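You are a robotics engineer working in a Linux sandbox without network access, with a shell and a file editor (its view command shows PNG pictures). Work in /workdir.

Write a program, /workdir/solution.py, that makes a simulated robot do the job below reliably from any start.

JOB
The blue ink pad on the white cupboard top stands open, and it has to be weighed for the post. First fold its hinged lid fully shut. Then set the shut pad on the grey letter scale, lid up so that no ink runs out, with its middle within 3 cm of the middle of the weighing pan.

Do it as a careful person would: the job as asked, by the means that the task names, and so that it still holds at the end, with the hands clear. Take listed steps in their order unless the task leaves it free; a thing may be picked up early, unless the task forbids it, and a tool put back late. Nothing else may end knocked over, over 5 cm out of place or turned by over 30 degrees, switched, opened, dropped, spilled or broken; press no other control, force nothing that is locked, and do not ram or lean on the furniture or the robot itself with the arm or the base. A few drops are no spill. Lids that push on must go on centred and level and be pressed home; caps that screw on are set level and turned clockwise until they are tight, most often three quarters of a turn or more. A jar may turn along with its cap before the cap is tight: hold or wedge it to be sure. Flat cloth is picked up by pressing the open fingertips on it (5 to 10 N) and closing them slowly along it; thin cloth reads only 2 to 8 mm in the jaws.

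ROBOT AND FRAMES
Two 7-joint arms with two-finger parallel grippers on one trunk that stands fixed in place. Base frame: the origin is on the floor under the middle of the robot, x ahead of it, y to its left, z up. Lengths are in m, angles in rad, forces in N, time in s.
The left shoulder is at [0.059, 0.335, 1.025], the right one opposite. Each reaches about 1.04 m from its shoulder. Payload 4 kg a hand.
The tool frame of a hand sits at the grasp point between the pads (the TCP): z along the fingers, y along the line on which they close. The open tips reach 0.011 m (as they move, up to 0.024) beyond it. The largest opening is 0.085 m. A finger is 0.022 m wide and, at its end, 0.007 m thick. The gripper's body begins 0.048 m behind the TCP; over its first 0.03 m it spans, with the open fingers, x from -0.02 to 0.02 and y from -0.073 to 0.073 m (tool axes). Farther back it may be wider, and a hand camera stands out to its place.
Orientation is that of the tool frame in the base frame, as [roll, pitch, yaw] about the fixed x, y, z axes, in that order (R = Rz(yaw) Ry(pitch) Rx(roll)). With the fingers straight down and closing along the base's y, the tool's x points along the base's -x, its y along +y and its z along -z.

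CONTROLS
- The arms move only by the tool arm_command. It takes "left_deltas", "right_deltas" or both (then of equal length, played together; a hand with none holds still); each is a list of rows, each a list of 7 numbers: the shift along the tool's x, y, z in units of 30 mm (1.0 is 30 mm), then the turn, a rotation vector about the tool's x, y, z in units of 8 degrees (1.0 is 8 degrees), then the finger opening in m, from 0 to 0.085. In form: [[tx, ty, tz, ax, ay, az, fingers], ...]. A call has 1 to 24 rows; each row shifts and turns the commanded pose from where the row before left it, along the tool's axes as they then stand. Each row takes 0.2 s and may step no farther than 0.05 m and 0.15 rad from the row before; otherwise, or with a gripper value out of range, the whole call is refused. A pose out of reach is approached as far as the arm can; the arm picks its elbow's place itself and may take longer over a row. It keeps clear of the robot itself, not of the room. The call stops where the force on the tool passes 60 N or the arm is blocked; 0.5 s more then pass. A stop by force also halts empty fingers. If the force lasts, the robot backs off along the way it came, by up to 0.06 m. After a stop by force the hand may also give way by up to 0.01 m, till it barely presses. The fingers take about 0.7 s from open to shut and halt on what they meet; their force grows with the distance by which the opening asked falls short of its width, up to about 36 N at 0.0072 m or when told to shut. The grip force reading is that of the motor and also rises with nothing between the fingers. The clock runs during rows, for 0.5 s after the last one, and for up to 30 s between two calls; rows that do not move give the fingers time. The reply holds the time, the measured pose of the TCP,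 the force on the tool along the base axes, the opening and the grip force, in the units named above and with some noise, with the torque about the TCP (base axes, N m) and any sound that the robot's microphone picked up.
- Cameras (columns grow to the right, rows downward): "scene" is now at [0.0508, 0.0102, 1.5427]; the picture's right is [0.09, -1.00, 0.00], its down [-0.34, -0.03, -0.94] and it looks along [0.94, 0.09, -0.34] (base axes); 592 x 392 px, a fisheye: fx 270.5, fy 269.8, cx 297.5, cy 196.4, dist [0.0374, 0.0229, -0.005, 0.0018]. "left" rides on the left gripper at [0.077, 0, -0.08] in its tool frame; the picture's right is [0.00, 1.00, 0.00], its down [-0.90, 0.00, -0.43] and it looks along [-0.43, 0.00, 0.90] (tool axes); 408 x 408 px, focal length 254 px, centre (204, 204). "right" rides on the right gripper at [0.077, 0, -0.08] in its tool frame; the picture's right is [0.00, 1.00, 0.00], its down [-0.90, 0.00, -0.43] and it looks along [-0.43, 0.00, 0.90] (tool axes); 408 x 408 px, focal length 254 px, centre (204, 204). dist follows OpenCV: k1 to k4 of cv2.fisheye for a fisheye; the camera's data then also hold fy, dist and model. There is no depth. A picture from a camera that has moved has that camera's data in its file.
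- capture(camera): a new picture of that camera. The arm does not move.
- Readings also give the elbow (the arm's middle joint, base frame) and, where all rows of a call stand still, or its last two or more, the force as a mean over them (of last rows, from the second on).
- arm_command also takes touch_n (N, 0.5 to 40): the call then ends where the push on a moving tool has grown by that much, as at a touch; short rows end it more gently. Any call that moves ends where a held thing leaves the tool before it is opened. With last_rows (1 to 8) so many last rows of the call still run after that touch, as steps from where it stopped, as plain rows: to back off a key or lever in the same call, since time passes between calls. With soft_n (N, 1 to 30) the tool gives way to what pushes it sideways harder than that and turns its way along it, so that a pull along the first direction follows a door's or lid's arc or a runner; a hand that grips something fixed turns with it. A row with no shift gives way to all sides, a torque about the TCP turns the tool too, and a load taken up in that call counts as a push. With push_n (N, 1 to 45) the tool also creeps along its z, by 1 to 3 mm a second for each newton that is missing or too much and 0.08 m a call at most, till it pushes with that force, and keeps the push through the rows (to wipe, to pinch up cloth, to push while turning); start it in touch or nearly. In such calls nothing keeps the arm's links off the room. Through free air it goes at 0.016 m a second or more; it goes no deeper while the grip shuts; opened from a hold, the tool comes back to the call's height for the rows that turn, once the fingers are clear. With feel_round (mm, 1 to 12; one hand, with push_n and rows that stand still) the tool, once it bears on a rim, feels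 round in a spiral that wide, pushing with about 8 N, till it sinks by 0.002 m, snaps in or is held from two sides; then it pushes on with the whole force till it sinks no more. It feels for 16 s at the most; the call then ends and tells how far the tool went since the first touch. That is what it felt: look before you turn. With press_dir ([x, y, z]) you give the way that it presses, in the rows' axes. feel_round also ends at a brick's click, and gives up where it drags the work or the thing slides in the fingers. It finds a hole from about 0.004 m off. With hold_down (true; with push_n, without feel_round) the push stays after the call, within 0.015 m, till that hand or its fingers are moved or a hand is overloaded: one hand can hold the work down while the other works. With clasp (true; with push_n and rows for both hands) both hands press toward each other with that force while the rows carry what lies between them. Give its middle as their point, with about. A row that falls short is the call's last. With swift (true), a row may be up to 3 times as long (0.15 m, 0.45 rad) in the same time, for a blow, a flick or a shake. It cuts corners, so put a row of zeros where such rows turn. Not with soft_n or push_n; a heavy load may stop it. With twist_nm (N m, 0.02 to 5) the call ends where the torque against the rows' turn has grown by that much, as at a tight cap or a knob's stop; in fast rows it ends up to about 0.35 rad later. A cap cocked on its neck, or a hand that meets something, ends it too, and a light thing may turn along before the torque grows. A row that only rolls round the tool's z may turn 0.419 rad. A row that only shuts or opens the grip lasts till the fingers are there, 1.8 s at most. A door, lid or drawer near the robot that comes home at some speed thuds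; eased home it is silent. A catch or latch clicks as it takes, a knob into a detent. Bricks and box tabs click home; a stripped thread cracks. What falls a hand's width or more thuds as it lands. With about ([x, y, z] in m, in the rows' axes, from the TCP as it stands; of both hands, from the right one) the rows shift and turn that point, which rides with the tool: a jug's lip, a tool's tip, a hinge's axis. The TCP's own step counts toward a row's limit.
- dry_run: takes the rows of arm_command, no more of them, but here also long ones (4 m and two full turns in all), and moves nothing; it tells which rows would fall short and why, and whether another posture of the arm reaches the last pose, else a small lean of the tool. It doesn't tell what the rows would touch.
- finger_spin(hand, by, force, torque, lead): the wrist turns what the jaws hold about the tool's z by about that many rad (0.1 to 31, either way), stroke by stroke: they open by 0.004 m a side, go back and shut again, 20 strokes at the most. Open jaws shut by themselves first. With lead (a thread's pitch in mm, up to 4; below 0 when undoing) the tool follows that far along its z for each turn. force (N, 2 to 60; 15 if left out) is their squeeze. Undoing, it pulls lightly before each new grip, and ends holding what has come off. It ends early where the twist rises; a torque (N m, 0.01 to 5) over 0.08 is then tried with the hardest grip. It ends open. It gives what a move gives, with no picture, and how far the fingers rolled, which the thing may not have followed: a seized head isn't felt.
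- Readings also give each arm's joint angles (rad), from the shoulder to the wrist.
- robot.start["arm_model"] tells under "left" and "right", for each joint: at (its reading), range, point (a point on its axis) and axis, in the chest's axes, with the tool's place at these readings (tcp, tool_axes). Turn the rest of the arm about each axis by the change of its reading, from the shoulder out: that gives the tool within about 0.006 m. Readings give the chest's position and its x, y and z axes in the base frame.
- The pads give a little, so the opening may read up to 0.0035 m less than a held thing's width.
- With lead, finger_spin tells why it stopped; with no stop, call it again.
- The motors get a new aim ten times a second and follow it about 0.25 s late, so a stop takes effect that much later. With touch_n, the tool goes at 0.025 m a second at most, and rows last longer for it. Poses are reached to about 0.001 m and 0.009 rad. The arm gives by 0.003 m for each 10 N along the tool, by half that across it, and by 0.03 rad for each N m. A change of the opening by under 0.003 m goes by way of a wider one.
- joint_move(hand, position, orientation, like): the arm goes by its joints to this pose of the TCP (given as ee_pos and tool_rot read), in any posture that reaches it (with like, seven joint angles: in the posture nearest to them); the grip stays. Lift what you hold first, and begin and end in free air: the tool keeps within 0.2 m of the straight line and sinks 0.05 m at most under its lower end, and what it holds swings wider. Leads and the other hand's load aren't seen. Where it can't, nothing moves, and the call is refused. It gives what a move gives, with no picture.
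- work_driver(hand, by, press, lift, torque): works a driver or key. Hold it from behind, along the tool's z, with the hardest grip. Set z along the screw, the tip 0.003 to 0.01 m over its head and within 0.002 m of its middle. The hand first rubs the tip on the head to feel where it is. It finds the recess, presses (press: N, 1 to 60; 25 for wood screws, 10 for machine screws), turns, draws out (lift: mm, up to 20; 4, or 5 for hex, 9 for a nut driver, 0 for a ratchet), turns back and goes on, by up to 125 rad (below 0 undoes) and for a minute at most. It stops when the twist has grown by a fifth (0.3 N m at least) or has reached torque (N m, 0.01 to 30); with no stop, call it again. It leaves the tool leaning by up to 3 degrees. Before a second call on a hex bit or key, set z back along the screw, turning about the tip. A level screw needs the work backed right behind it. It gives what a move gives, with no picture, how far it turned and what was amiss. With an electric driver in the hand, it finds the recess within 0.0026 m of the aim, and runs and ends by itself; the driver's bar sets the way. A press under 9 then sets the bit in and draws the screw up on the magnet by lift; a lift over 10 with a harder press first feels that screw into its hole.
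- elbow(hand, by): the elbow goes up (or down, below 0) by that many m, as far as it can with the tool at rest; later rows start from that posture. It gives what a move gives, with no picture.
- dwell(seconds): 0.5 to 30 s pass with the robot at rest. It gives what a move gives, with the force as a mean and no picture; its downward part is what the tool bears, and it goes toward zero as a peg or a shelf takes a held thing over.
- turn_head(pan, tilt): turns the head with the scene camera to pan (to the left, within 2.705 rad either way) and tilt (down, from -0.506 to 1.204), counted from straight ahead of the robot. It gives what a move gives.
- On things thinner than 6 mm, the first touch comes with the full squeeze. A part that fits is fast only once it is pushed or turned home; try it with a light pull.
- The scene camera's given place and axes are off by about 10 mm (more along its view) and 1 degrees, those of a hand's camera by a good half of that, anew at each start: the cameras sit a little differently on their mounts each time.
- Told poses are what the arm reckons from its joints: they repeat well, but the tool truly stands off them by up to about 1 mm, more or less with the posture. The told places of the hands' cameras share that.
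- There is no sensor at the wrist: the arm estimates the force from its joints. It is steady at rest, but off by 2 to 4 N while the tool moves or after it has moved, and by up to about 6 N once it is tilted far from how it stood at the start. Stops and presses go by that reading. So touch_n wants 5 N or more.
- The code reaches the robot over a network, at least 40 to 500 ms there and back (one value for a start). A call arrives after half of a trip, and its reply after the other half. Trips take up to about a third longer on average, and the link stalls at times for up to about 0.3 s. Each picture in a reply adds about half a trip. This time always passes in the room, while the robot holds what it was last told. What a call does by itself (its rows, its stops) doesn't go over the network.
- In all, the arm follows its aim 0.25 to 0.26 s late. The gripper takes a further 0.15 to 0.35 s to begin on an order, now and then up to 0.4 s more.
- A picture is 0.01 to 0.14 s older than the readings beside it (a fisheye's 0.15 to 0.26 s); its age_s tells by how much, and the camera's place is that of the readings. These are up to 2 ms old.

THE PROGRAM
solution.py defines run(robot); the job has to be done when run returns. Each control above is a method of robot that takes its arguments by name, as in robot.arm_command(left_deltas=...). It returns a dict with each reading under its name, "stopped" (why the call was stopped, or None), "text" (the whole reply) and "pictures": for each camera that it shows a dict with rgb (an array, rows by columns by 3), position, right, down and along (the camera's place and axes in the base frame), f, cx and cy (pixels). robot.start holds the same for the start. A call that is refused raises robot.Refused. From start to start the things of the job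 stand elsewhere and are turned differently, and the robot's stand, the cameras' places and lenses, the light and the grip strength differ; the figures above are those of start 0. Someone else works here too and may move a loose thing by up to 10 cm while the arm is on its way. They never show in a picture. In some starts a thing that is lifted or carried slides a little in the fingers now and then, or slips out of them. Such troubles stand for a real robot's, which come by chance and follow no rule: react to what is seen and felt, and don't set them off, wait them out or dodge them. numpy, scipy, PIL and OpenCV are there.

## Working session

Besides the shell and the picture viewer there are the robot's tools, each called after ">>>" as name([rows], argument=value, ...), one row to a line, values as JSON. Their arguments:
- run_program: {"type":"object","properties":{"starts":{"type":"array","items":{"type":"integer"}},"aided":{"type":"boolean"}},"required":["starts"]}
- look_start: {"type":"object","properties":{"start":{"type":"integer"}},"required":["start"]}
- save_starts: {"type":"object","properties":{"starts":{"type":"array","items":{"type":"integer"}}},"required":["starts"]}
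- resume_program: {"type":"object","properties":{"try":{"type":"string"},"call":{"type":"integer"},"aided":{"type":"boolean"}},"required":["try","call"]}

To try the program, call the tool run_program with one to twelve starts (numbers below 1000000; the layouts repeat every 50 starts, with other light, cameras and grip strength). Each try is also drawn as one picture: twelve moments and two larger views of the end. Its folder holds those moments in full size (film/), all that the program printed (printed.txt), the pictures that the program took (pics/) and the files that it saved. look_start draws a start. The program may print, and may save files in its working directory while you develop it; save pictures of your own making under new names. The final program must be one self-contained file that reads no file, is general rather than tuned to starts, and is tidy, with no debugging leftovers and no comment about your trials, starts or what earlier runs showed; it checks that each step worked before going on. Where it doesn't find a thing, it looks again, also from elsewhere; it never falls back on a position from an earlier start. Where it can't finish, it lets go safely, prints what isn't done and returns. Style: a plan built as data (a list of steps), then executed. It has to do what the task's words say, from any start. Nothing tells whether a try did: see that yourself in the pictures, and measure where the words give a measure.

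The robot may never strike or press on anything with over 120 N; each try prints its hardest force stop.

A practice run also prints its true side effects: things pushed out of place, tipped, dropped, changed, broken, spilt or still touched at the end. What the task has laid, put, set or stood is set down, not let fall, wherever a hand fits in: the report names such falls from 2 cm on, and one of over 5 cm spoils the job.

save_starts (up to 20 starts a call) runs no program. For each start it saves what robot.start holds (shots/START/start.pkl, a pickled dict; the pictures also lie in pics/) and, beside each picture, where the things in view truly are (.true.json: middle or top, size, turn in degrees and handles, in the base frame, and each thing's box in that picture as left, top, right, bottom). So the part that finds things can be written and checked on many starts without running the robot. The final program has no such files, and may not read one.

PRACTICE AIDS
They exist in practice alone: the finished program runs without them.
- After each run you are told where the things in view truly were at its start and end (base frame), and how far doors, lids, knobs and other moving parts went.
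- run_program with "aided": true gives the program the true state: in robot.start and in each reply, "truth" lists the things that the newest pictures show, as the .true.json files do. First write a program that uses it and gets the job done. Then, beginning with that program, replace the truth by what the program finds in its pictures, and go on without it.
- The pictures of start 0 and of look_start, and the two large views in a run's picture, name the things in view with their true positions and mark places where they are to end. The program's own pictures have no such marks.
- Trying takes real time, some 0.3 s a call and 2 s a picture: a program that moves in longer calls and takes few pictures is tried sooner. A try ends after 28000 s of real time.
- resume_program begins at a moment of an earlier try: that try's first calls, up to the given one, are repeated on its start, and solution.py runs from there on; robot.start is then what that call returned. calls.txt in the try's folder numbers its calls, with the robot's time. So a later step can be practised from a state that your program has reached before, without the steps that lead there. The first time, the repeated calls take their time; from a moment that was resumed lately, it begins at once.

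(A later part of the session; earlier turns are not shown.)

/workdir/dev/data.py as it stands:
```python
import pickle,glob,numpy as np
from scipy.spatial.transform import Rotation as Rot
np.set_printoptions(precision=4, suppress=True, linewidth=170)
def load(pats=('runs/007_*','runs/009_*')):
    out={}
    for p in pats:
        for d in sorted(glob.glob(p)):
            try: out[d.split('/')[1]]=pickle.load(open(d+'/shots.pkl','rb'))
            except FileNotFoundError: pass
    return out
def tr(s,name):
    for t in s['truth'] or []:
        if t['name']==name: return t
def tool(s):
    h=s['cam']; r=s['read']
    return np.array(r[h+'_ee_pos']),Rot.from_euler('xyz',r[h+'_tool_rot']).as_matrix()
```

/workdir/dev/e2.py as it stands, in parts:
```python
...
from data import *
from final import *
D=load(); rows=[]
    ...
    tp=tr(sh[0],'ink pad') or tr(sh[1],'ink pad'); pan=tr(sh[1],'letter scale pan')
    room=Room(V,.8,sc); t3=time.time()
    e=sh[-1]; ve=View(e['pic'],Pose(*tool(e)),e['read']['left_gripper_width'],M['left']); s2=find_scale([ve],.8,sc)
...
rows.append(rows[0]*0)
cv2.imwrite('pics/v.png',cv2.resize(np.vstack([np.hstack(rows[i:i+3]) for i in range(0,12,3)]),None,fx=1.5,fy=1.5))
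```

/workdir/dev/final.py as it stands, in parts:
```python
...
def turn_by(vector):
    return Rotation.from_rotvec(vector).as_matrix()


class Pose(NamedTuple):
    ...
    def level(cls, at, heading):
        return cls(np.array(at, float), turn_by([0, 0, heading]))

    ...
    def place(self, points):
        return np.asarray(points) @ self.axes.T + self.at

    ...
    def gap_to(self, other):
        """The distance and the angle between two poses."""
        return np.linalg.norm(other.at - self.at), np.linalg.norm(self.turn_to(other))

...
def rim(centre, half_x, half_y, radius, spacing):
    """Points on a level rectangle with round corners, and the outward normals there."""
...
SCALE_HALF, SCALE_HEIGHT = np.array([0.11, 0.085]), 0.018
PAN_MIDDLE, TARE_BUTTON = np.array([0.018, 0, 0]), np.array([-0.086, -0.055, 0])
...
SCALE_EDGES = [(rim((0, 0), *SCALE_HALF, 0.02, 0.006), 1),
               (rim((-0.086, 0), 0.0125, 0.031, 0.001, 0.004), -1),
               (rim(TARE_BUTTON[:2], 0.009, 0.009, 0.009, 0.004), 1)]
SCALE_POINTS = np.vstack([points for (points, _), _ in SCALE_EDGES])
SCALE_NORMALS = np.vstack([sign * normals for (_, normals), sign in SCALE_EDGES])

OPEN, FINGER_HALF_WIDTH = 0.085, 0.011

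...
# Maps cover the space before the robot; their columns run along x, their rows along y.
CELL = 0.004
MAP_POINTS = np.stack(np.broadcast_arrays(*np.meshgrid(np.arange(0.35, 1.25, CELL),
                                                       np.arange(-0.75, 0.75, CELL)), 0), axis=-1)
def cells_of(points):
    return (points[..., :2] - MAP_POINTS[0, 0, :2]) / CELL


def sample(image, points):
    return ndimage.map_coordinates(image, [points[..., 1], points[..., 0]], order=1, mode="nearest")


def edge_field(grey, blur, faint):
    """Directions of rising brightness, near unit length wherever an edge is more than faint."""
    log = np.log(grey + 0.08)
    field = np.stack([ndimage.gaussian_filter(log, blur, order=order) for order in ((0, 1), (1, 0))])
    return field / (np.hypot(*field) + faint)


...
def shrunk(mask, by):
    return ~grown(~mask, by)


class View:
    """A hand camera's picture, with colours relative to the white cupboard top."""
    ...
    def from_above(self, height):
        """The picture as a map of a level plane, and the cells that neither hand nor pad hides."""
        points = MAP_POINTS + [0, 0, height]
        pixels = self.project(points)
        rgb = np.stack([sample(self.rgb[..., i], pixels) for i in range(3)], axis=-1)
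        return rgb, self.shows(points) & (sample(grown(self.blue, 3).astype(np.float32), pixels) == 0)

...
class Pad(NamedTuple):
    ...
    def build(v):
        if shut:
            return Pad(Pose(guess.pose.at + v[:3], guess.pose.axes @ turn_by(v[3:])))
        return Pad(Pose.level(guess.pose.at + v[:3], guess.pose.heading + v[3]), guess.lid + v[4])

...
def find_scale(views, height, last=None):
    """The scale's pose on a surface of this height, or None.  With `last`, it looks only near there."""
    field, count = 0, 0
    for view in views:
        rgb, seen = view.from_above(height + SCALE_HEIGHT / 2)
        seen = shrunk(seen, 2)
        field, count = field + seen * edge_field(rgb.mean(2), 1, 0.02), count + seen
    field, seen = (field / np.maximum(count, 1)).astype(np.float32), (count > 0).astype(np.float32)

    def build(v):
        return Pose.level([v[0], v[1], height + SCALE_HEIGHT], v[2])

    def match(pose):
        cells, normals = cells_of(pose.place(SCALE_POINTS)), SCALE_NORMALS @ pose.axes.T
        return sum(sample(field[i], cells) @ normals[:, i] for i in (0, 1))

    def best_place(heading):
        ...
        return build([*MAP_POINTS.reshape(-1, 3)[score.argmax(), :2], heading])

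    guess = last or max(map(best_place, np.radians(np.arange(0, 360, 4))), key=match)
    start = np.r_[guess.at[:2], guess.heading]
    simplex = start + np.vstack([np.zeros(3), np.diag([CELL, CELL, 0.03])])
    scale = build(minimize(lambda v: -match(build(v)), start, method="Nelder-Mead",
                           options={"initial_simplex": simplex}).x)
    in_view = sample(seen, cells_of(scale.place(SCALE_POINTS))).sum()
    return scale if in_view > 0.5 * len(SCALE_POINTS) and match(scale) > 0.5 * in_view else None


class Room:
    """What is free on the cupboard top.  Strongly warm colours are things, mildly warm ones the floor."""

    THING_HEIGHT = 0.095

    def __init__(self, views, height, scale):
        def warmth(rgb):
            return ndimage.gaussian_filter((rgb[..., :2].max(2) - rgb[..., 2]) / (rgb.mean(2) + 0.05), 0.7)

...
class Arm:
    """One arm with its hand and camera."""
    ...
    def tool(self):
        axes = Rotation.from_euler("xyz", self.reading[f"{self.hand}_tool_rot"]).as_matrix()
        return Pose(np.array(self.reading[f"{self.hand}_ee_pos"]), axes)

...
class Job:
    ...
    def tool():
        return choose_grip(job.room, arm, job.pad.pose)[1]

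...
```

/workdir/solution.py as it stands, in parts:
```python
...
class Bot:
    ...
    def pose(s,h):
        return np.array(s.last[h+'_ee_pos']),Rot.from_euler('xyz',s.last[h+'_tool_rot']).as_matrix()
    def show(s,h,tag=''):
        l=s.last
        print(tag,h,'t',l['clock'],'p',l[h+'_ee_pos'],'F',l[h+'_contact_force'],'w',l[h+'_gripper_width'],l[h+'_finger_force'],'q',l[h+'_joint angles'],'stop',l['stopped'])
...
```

View /workdir/pics/scale.png

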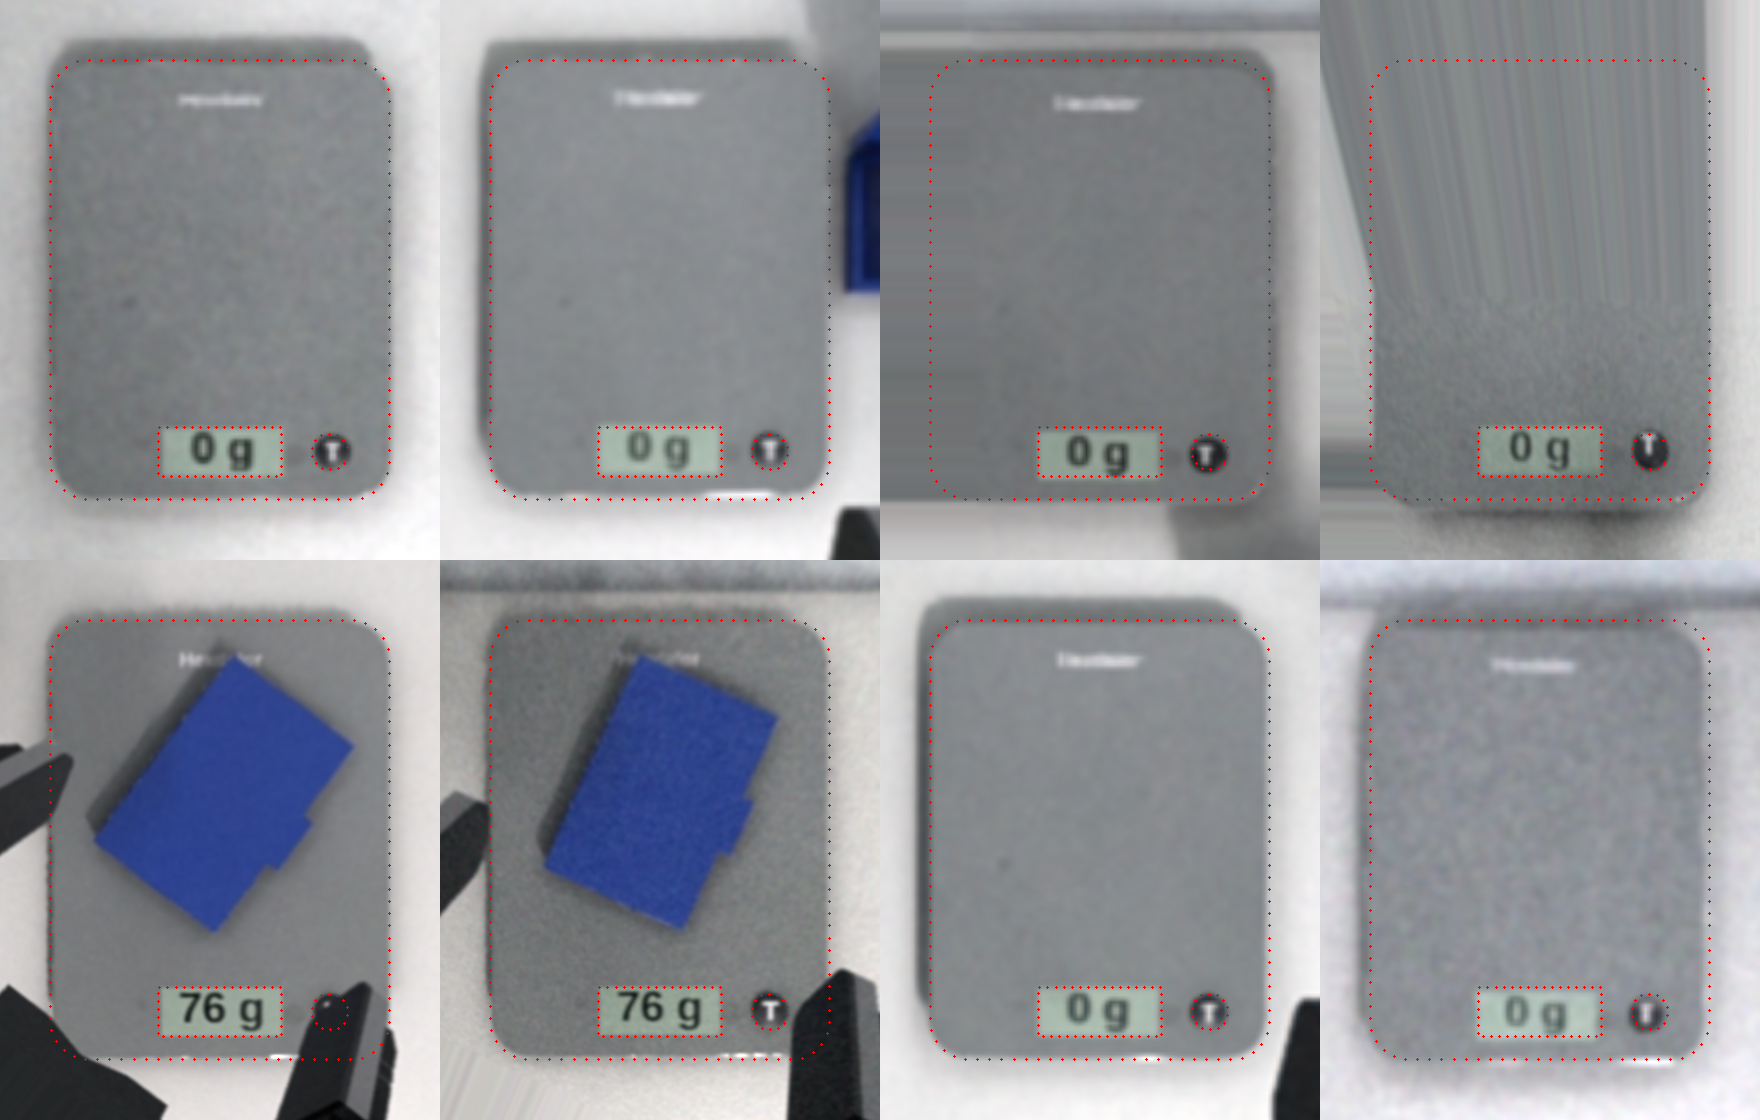

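```bash
cd /workdir && python3 - <<'EOF'
s=open('dev/final.py').read()
s=s.replace('''        rgb, seen = view.from_above(height + SCALE_HEIGHT / 2)
        seen = shrunk(seen, 2)
        field, count = field + seen * edge_field(rgb.mean(2), 1, 0.02), count + seen''','''        rgb, seen = view.from_above(height + SCALE_HEIGHT)
        seen = shrunk(seen, 2)
        green = ndimage.gaussian_filter(rgb[..., 1] - rgb[..., ::2].mean(2), 0.7)
        field, count = field + seen * edge_field(rgb.mean(2) + 8 * np.maximum(green - 0.02, 0), 1, 0.03), count + seen''')
s=s.replace("CELL = 0.004","CELL = 0.003")
s=s.replace("(rim((-0.086, 0), 0.0125, 0.031, 0.001, 0.004), -1)","(rim((-0.086, 0), 0.0125, 0.031, 0.001, 0.0035), -1)")
open('dev/final.py','w').write(s)
s=open('dev/e2.py').read()
s=s.replace("    room=Room","    if sc is None: print(k,'NO SCALE'); sc=Pose.level(np.array(pan['top'])-PAN_MIDDLE,0)\n    room=Room").replace("fx=1.5,fy=1.5","fx=1.15,fy=1.15").replace('pics/v.png','pics/map.png')
open('dev/e2.py','w').write(s)
EOF
sed -e 's/^    return scale if in_view/    print("   score %.2f flipped %.2f share %.2f"%(match(scale)\/in_view,max(match(scale@Pose.level([dx,0,0],np.pi)) for dx in np.arange(-.012,.012,.002))\/in_view,in_view\/len(SCALE_POINTS)))\n&/' dev/final.py > dev/finald.py; sed 's/from final import/from finald import/' dev/e2.py > dev/e2d.py; python3 dev/e2d.py
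```

```text
   score 0.58 flipped 0.40 share 1.00
   score 0.71 flipped 0.50 share 0.85
007_start0 [ 1.  2. -8.] 96 scale [1.6 5.1 0. ] 1.2 end [2.4 1.2 0. ] 1.8 1.3 0.4
   score 0.59 flipped 0.44 share 1.00
   score 0.75 flipped 0.50 share 0.85
007_start4 [ 1.  1. -0.] 99 scale [ 3.5 -1.4  0. ] -0.6 end [1.6 0.9 0. ] 1.2 1.3 0.4
   score 0.66 flipped 0.47 share 1.00
   score 0.76 flipped 0.52 share 0.82
007_start8 [-1.  0. -0.] 96 scale [3.5 3.  0. ] 0.0 end [3.1 0.2 0. ] 1.7 1.3 0.4
   score 0.52 flipped 0.34 share 1.00
   score 0.75 flipped 0.52 share 0.63
009_start10 [ 1.  1. -4.] 96 scale [3.1 5.7 0. ] 2.2 end [2.3 1.1 0. ] 1.7 1.2 0.4
   score 0.57 flipped 0.43 share 1.00
   score 0.78 flipped 0.52 share 0.81
009_start16 [ 2. -0. -0.] 95 scale [4. 3. 0.] 0.0 end [0.5 0.  0. ] 1.6 1.2 0.4
   score 0.54 flipped 0.42 share 1.00
   score 0.76 flipped 0.52 share 0.80
009_start2 [1. 5. 7.] 95 scale [4.1 4.2 0. ] 0.7 end [1.5 1.  0. ] 1.5 1.3 0.4
   score 0.58 flipped 0.42 share 1.00
   score 0.76 flipped 0.45 share 0.76
009_start20 [ 2. -2.  1.] 96 scale [3.3 4.1 0. ] 0.7 end [1.1 2.7 0. ] 1.0 1.3 0.5
   score 0.47 flipped 0.32 share 1.00
009_start26 NO SCALE
   score 0.68 flipped 0.39 share 0.65
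009_start26 [-2. -0.  0.] 96 scale [0. 0. 0.] 0.0 end [2.5 2.3 0. ] 1.8 1.3 0.4
   score 0.50 flipped 0.40 share 1.00
   score 0.74 flipped 0.46 share 0.81
009_start32 [-14.  -6. -46.] 100 scale [2.7 3.  0. ] 0.6 end [2.5 1.9 0. ] 1.2 1.3 0.4
   score 0.61 flipped 0.42 share 1.00
   score 0.72 flipped 0.47 share 0.82
009_start36 [-0.  2. -2.] 95 scale [3.  0.4 0. ] -0.3 end [2.6 2.7 0. ] 1.8 1.4 0.4
   score 0.45 flipped 0.43 share 0.95
009_start9 NO SCALE
   score 0.75 flipped 0.53 share 0.58
009_start9 [-14.  -4. -42.] 100 scale [0. 0. 0.] 0.0 end [1.5 0.  0. ] 1.9 1.3 0.5
```

View /workdir/pics/map.png

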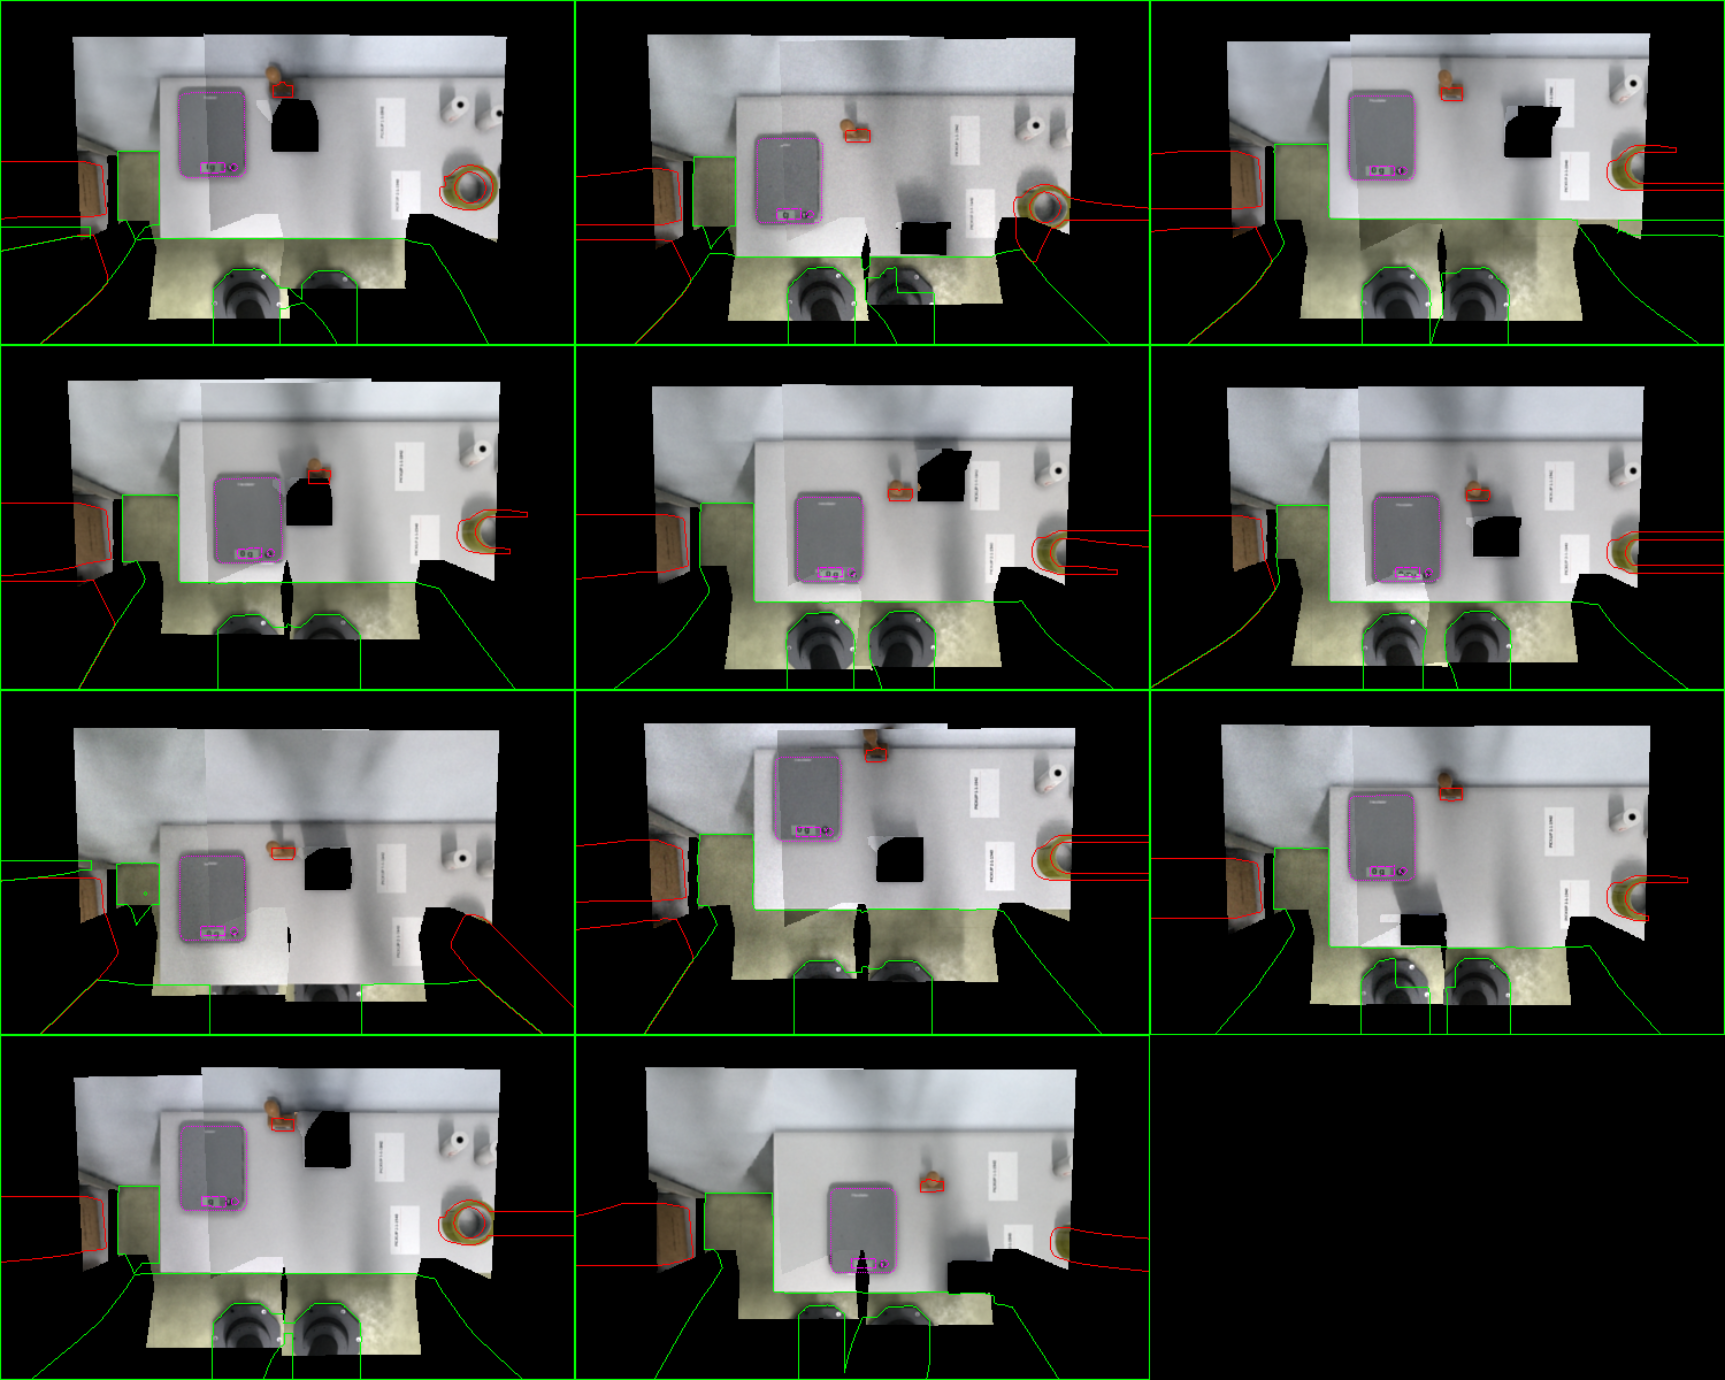

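```bash
cd /workdir && python3 - <<'EOF'
s=open('dev/final.py').read()
old=s[s.index("    def match(pose):"):s.index("class Room:")]
new='''    def match(pose, edges=slice(None)):
        cells, normals = cells_of(pose.place(SCALE_POINTS[edges])), SCALE_NORMALS[edges] @ pose.axes.T
        return np.mean(sum(sample(field[i], cells) * normals[:, i] for i in (0, 1)))

    def best_place(heading):
        axes, radius = turn_by([0, 0, heading]), int(np.linalg.norm(SCALE_HALF) / CELL) + 1
        columns, rows = np.round((SCALE_POINTS @ axes.T)[:, :2] / CELL).astype(int).T + radius
        kernel = np.zeros((2 * radius + 1, 2 * radius + 1, 3), np.float32)
        kernel[rows, columns] = SCALE_NORMALS @ axes.T
        score = sum(cv2.filter2D(field[i], -1, kernel[..., i], borderType=cv2.BORDER_CONSTANT) for i in (0, 1))
        return build([*MAP_POINTS.reshape(-1, 3)[score.argmax(), :2], heading])

    guess = last or max(map(best_place, np.radians(np.arange(0, 360, 3))), key=match)
    start = np.r_[guess.at[:2], guess.heading]
    simplex = start + np.vstack([np.zeros(3), np.diag([CELL, CELL, 0.03])])
    scale = build(minimize(lambda v: -match(build(v)), start, method="Nelder-Mead",
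                           options={"initial_simplex": simplex}).x)
    return scale if min(match(scale), match(scale, SCALE_DISPLAY)) > 0.35 else None


'''
s=s.replace(old,new)
s=s.replace("    field, seen = (field / np.maximum(count, 1)).astype(np.float32), (count > 0).astype(np.float32)\n","    field = (field / np.maximum(count, 1)).astype(np.float32)\n")
s=s.replace('''for (_, normals), sign in SCALE_EDGES])
''','''for (_, normals), sign in SCALE_EDGES])
SCALE_DISPLAY = np.concatenate([np.full(len(points), sign < 0) for (points, _), sign in SCALE_EDGES])
''')
open('dev/final.py','w').write(s)
EOF
cat > dev/tail.py <<'EOF'


# ================================================================ DEBUG (not part of the final program)
import pickle as _pickle, time as _time
np.set_printoptions(precision=4, suppress=True, linewidth=200)
_LOG = open("log.txt", "w"); _SHOTS = []; _TAG = ["start"]; _CLOCK = [0]
def _log(*a):
    print("%6.1f" % _CLOCK[0], *a, file=_LOG, flush=True)
def _pad(p):
    return None if p is None else "%s hd %.1f slant %.1f lid %.1f" % (p.pose.at, np.degrees(p.pose.heading), np.degrees(p.pose.slant), np.degrees(p.lid))
def _look(self):
    cap = self.robot.capture(camera=self.hand); picture = cap["pictures"][self.hand]
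    _SHOTS.append(dict(tag=_TAG[0], cam=self.hand, pic={k: (np.array(v) if k == "rgb" else v) for k, v in dict(picture).items()}, truth=cap.get("truth"),
                       read={k: v for k, v in self.reading.items() if k != "pictures"}))
    _pickle.dump(_SHOTS, open("shots.pkl", "wb"))
    view = View(picture, self.tool, self.width, self.mount_error)
    if self.mount_error is None: _log("mount", self.hand, view.mount_error)
    self.mount_error = view.mount_error
    t = {x["name"]: x for x in cap.get("truth") or []}
    _log("look", len(_SHOTS) - 1, self.hand, *([("truth", t["ink pad"]["centre"], t["ink pad"]["yaw"] + 90, t["ink pad"]["tilt"], t.get("ink pad lid", {}).get("now"))] if "ink pad" in t else []))
    return view
Arm.look = _look
_follow = Arm.follow
def _follow2(self, goals, pace, wait=0, **g):
    r = _follow(self, goals, pace, wait, **g); R = self.reading; h = self.hand; _CLOCK[0] = R["clock"]
    _log("   move", h, np.array(R[h + "_ee_pos"]), "err %.1fmm %.3f" % tuple(np.multiply(self.tool.gap_to(goals[-1]), (1000, 1))) if goals else "", "F", R[h + "_contact_force"], "w", R[h + "_gripper_width"], "q", np.round(R[h + "_joint angles"], 1), {k: v for k, v in g.items() if k != "press_dir"} or "", (R["stopped"] or "")[:90],
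         *[l for l in R["text"].split("\n") if "sound" in l or "hear" in l or "microph" in l])
    return r
Arm.follow = _follow2
def _wrap(name, show):
    f = globals()[name]
    def g(*a, **k):
        t0 = _time.process_time(); r = f(*a, **k); _log(" ", name, show(r), "%.1fs" % (_time.process_time() - t0)); return r
    globals()[name] = g
_wrap("search_pad", _pad); _wrap("track_pad", _pad)
_wrap("find_scale", lambda s: s and (s.place(PAN_MIDDLE), round(np.degrees(s.heading), 1)))
_wrap("choose_slide", lambda w: (w[-1].at, round(np.degrees(w[-1].heading))))
_wrap("choose_route", lambda w: [(p.at, round(np.degrees(p.heading))) for p in w])
_wrap("choose_sweep", lambda w: round(np.degrees(np.pi - w[0].slant)))
def _step(step):
    def act(job):
        _TAG[0] = step.act.__name__; _log("STEP", step.name)
        try: step.act(job)
        except Exception as e: _log("SETBACK", repr(e)); raise
    return step._replace(act=act)
PLAN = [_step(s) for s in PLAN]
EOF
cat > dev/mk.sh <<'EOF'
#!/bin/sh
# usage: mk.sh [extra tails...]
cd /workdir; cat dev/final.py "$@" > solution.py; python3 -c "import ast;ast.parse(open('solution.py').read())"; wc -l solution.py
EOF
chmod +x dev/mk.sh; sed -e 's/^    return scale if min/    print("   score %.2f display %.2f"%(match(scale),match(scale,SCALE_DISPLAY)))\n&/' dev/final.py > dev/finald.py; python3 dev/e2d.py; dev/mk.sh dev/tail.py
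```

```text
   score 0.58 display 0.68
   score 0.61 display 0.66
007_start0 [ 1.  2. -8.] 96 scale [1.6 5.1 0. ] 1.2 end [2.4 1.2 0. ] 1.8 1.7 0.4
   score 0.59 display 0.60
   score 0.63 display 0.69
007_start4 [ 1.  1. -0.] 99 scale [ 3.5 -1.4  0. ] -0.6 end [1.6 0.9 0. ] 1.3 1.7 0.4
   score 0.66 display 0.72
   score 0.62 display 0.73
007_start8 [-1.  0. -0.] 96 scale [3.3 3.  0. ] 0.0 end [3.1 0.2 0. ] 1.6 1.7 0.4
   score 0.52 display 0.73
   score 0.47 display 0.70
009_start10 [ 1.  1. -4.] 96 scale [3.1 5.7 0. ] 2.2 end [2.2 1.1 0. ] 1.6 1.7 0.5
   score 0.57 display 0.62
   score 0.63 display 0.76
009_start16 [ 2. -0. -0.] 95 scale [4. 3. 0.] 0.0 end [ 0.5 -0.   0. ] 1.7 1.7 0.5
   score 0.54 display 0.66
   score 0.61 display 0.72
009_start2 [1. 5. 7.] 95 scale [4.1 4.2 0. ] 0.7 end [1.5 1.  0. ] 1.5 1.7 0.5
   score 0.58 display 0.66
   score 0.57 display 0.74
009_start20 [ 2. -2.  1.] 96 scale [3.3 4.1 0. ] 0.7 end [1.1 2.7 0. ] 1.0 1.8 0.4
   score 0.47 display 0.65
   score 0.44 display 0.62
009_start26 [-2. -0.  0.] 96 scale [0.7 6.1 0. ] 1.5 end [2.5 2.2 0. ] 1.7 1.7 0.4
   score 0.50 display 0.64
   score 0.60 display 0.75
009_start32 [-14.  -6. -46.] 100 scale [2.7 3.  0. ] 0.6 end [2.5 1.9 0. ] 1.1 1.7 0.4
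   score 0.61 display 0.65
   score 0.59 display 0.62
009_start36 [-0.  2. -2.] 95 scale [3.  0.4 0. ] -0.3 end [2.6 2.7 0. ] 1.7 1.6 0.4
   score 0.43 display 0.41
   score 0.31 display 0.02
009_start9 [-14.  -4. -42.] 100 scale [-27.5   6.    0. ] -180.0 end None 1.9 1.7 0.4
996 solution.py
```

>>> run_program(starts=[52,66], aided=true)

```text
start 52: the program ran to its end; ended at 238 s after 151 calls; force stops 0; side effects: none; picture: runs/011_start52/film.png
truly, at the start (base frame, m): ink pad lid middle [0.781, -0.154, 0.848], turned to 95.1 degrees (shut 0.0, open 170.0); ink pad middle [0.736, -0.154, 0.807], turned -90.0 degrees; letter scale pan top [0.756, 0.073, 0.818], turned -90.0 degrees; pickup card middle [0.69, -0.36, 0.8], turned 0.0 degrees; letter scale tare button middle [0.652, 0.018, 0.819], slid to -0.0 (shut 0.0, open 0.002); new tape roll middle [0.708, -0.51, 0.824], turned 0.0 degrees; letter scale middle [0.738, 0.073, 0.809], turned -90.0 degrees
truly, at the end (base frame, m): ink pad lid middle [0.759, 0.076, 0.833], turned to -0.0 degrees (shut 0.0, open 170.0); ink pad middle [0.759, 0.077, 0.825], turned -32.0 degrees; letter scale pan top [0.756, 0.073, 0.818], turned -90.0 degrees; pickup card middle [0.69, -0.36, 0.8], turned 0.0 degrees; new tape roll middle [0.708, -0.51, 0.824], turned 0.0 degrees; teaspoon middle [0.698, -0.615, 0.807], turned 3.0 degrees; red-edged seal sticker middle [0.879, -0.472, 0.828], turned -82.0 degrees
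truly, parts that move: ink pad lid turns from 0 (shut) to 170 (open) degrees: 95.1 at the start, -0 to 95.1 on the way, -0 at the end; letter scale tare button slides from 0 (shut) to 2 (open) mm: -0 at the start, -0 to -0 on the way, -0 at the end; top supply cupboard drawer slides from 0 (shut) to 308 (open) mm: 0 at the start, 0 to 0 on the way, 0 at the end; left supply cupboard door turns from 0 (shut) to 108 (open) degrees: 0 at the start, 0 to 0 on the way, 0 at the end
Could not carry the pad over the pan: the pad slipped out of the fingers.
Could not pick the pad up: the pad slipped out of the fingers.
Done: the pad is shut and lies 2 mm from the middle of the pan.

start 66: the program ran to its end; ended at 120 s after 72 calls; force stops 0; side effects: none; picture: runs/011_start66/film.png
truly, at the start (base frame, m): ink pad lid middle [0.923, -0.205, 0.848], turned to 95.1 degrees (shut 0.0, open 170.0); ink pad middle [0.878, -0.205, 0.807], turned -90.0 degrees; letter scale pan top [0.756, 0.08, 0.818], turned -90.0 degrees; letter scale tare button middle [0.652, 0.025, 0.819], slid to -0.0 (shut 0.0, open 0.002); letter scale middle [0.738, 0.08, 0.809], turned -90.0 degrees; pickup card middle [0.69, -0.36, 0.8], turned 0.0 degrees; rubber stamp middle [0.858, -0.1, 0.839], turned -90.0 degrees; new tape roll middle [0.708, -0.51, 0.824], turned 0.0 degrees
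truly, at the end (base frame, m): ink pad lid middle [0.761, 0.09, 0.833], turned to -0.0 degrees (shut 0.0, open 170.0); ink pad middle [0.762, 0.091, 0.825], turned -31.0 degrees; letter scale pan top [0.756, 0.08, 0.818], turned -90.0 degrees; pickup card middle [0.69, -0.36, 0.8], turned 0.0 degrees; new tape roll middle [0.708, -0.51, 0.824], turned 0.0 degrees; teaspoon middle [0.698, -0.615, 0.807], turned 3.0 degrees; red-edged seal sticker middle [0.879, -0.472, 0.828], turned -82.0 degrees
truly, parts that move: ink pad lid turns from 0 (shut) to 170 (open) degrees: 95.1 at the start, -0 to 95.1 on the way, -0 at the end; letter scale tare button slides from 0 (shut) to 2 (open) mm: -0 at the start, -0 to -0 on the way, -0 at the end; top supply cupboard drawer slides from 0 (shut) to 308 (open) mm: 0 at the start, 0 to 0 on the way, 0 at the end; left supply cupboard door turns from 0 (shut) to 108 (open) degrees: 0 at the start, 0 to 0 on the way, 0 at the end
Done: the pad is shut and lies 9 mm from the middle of the pan.
```

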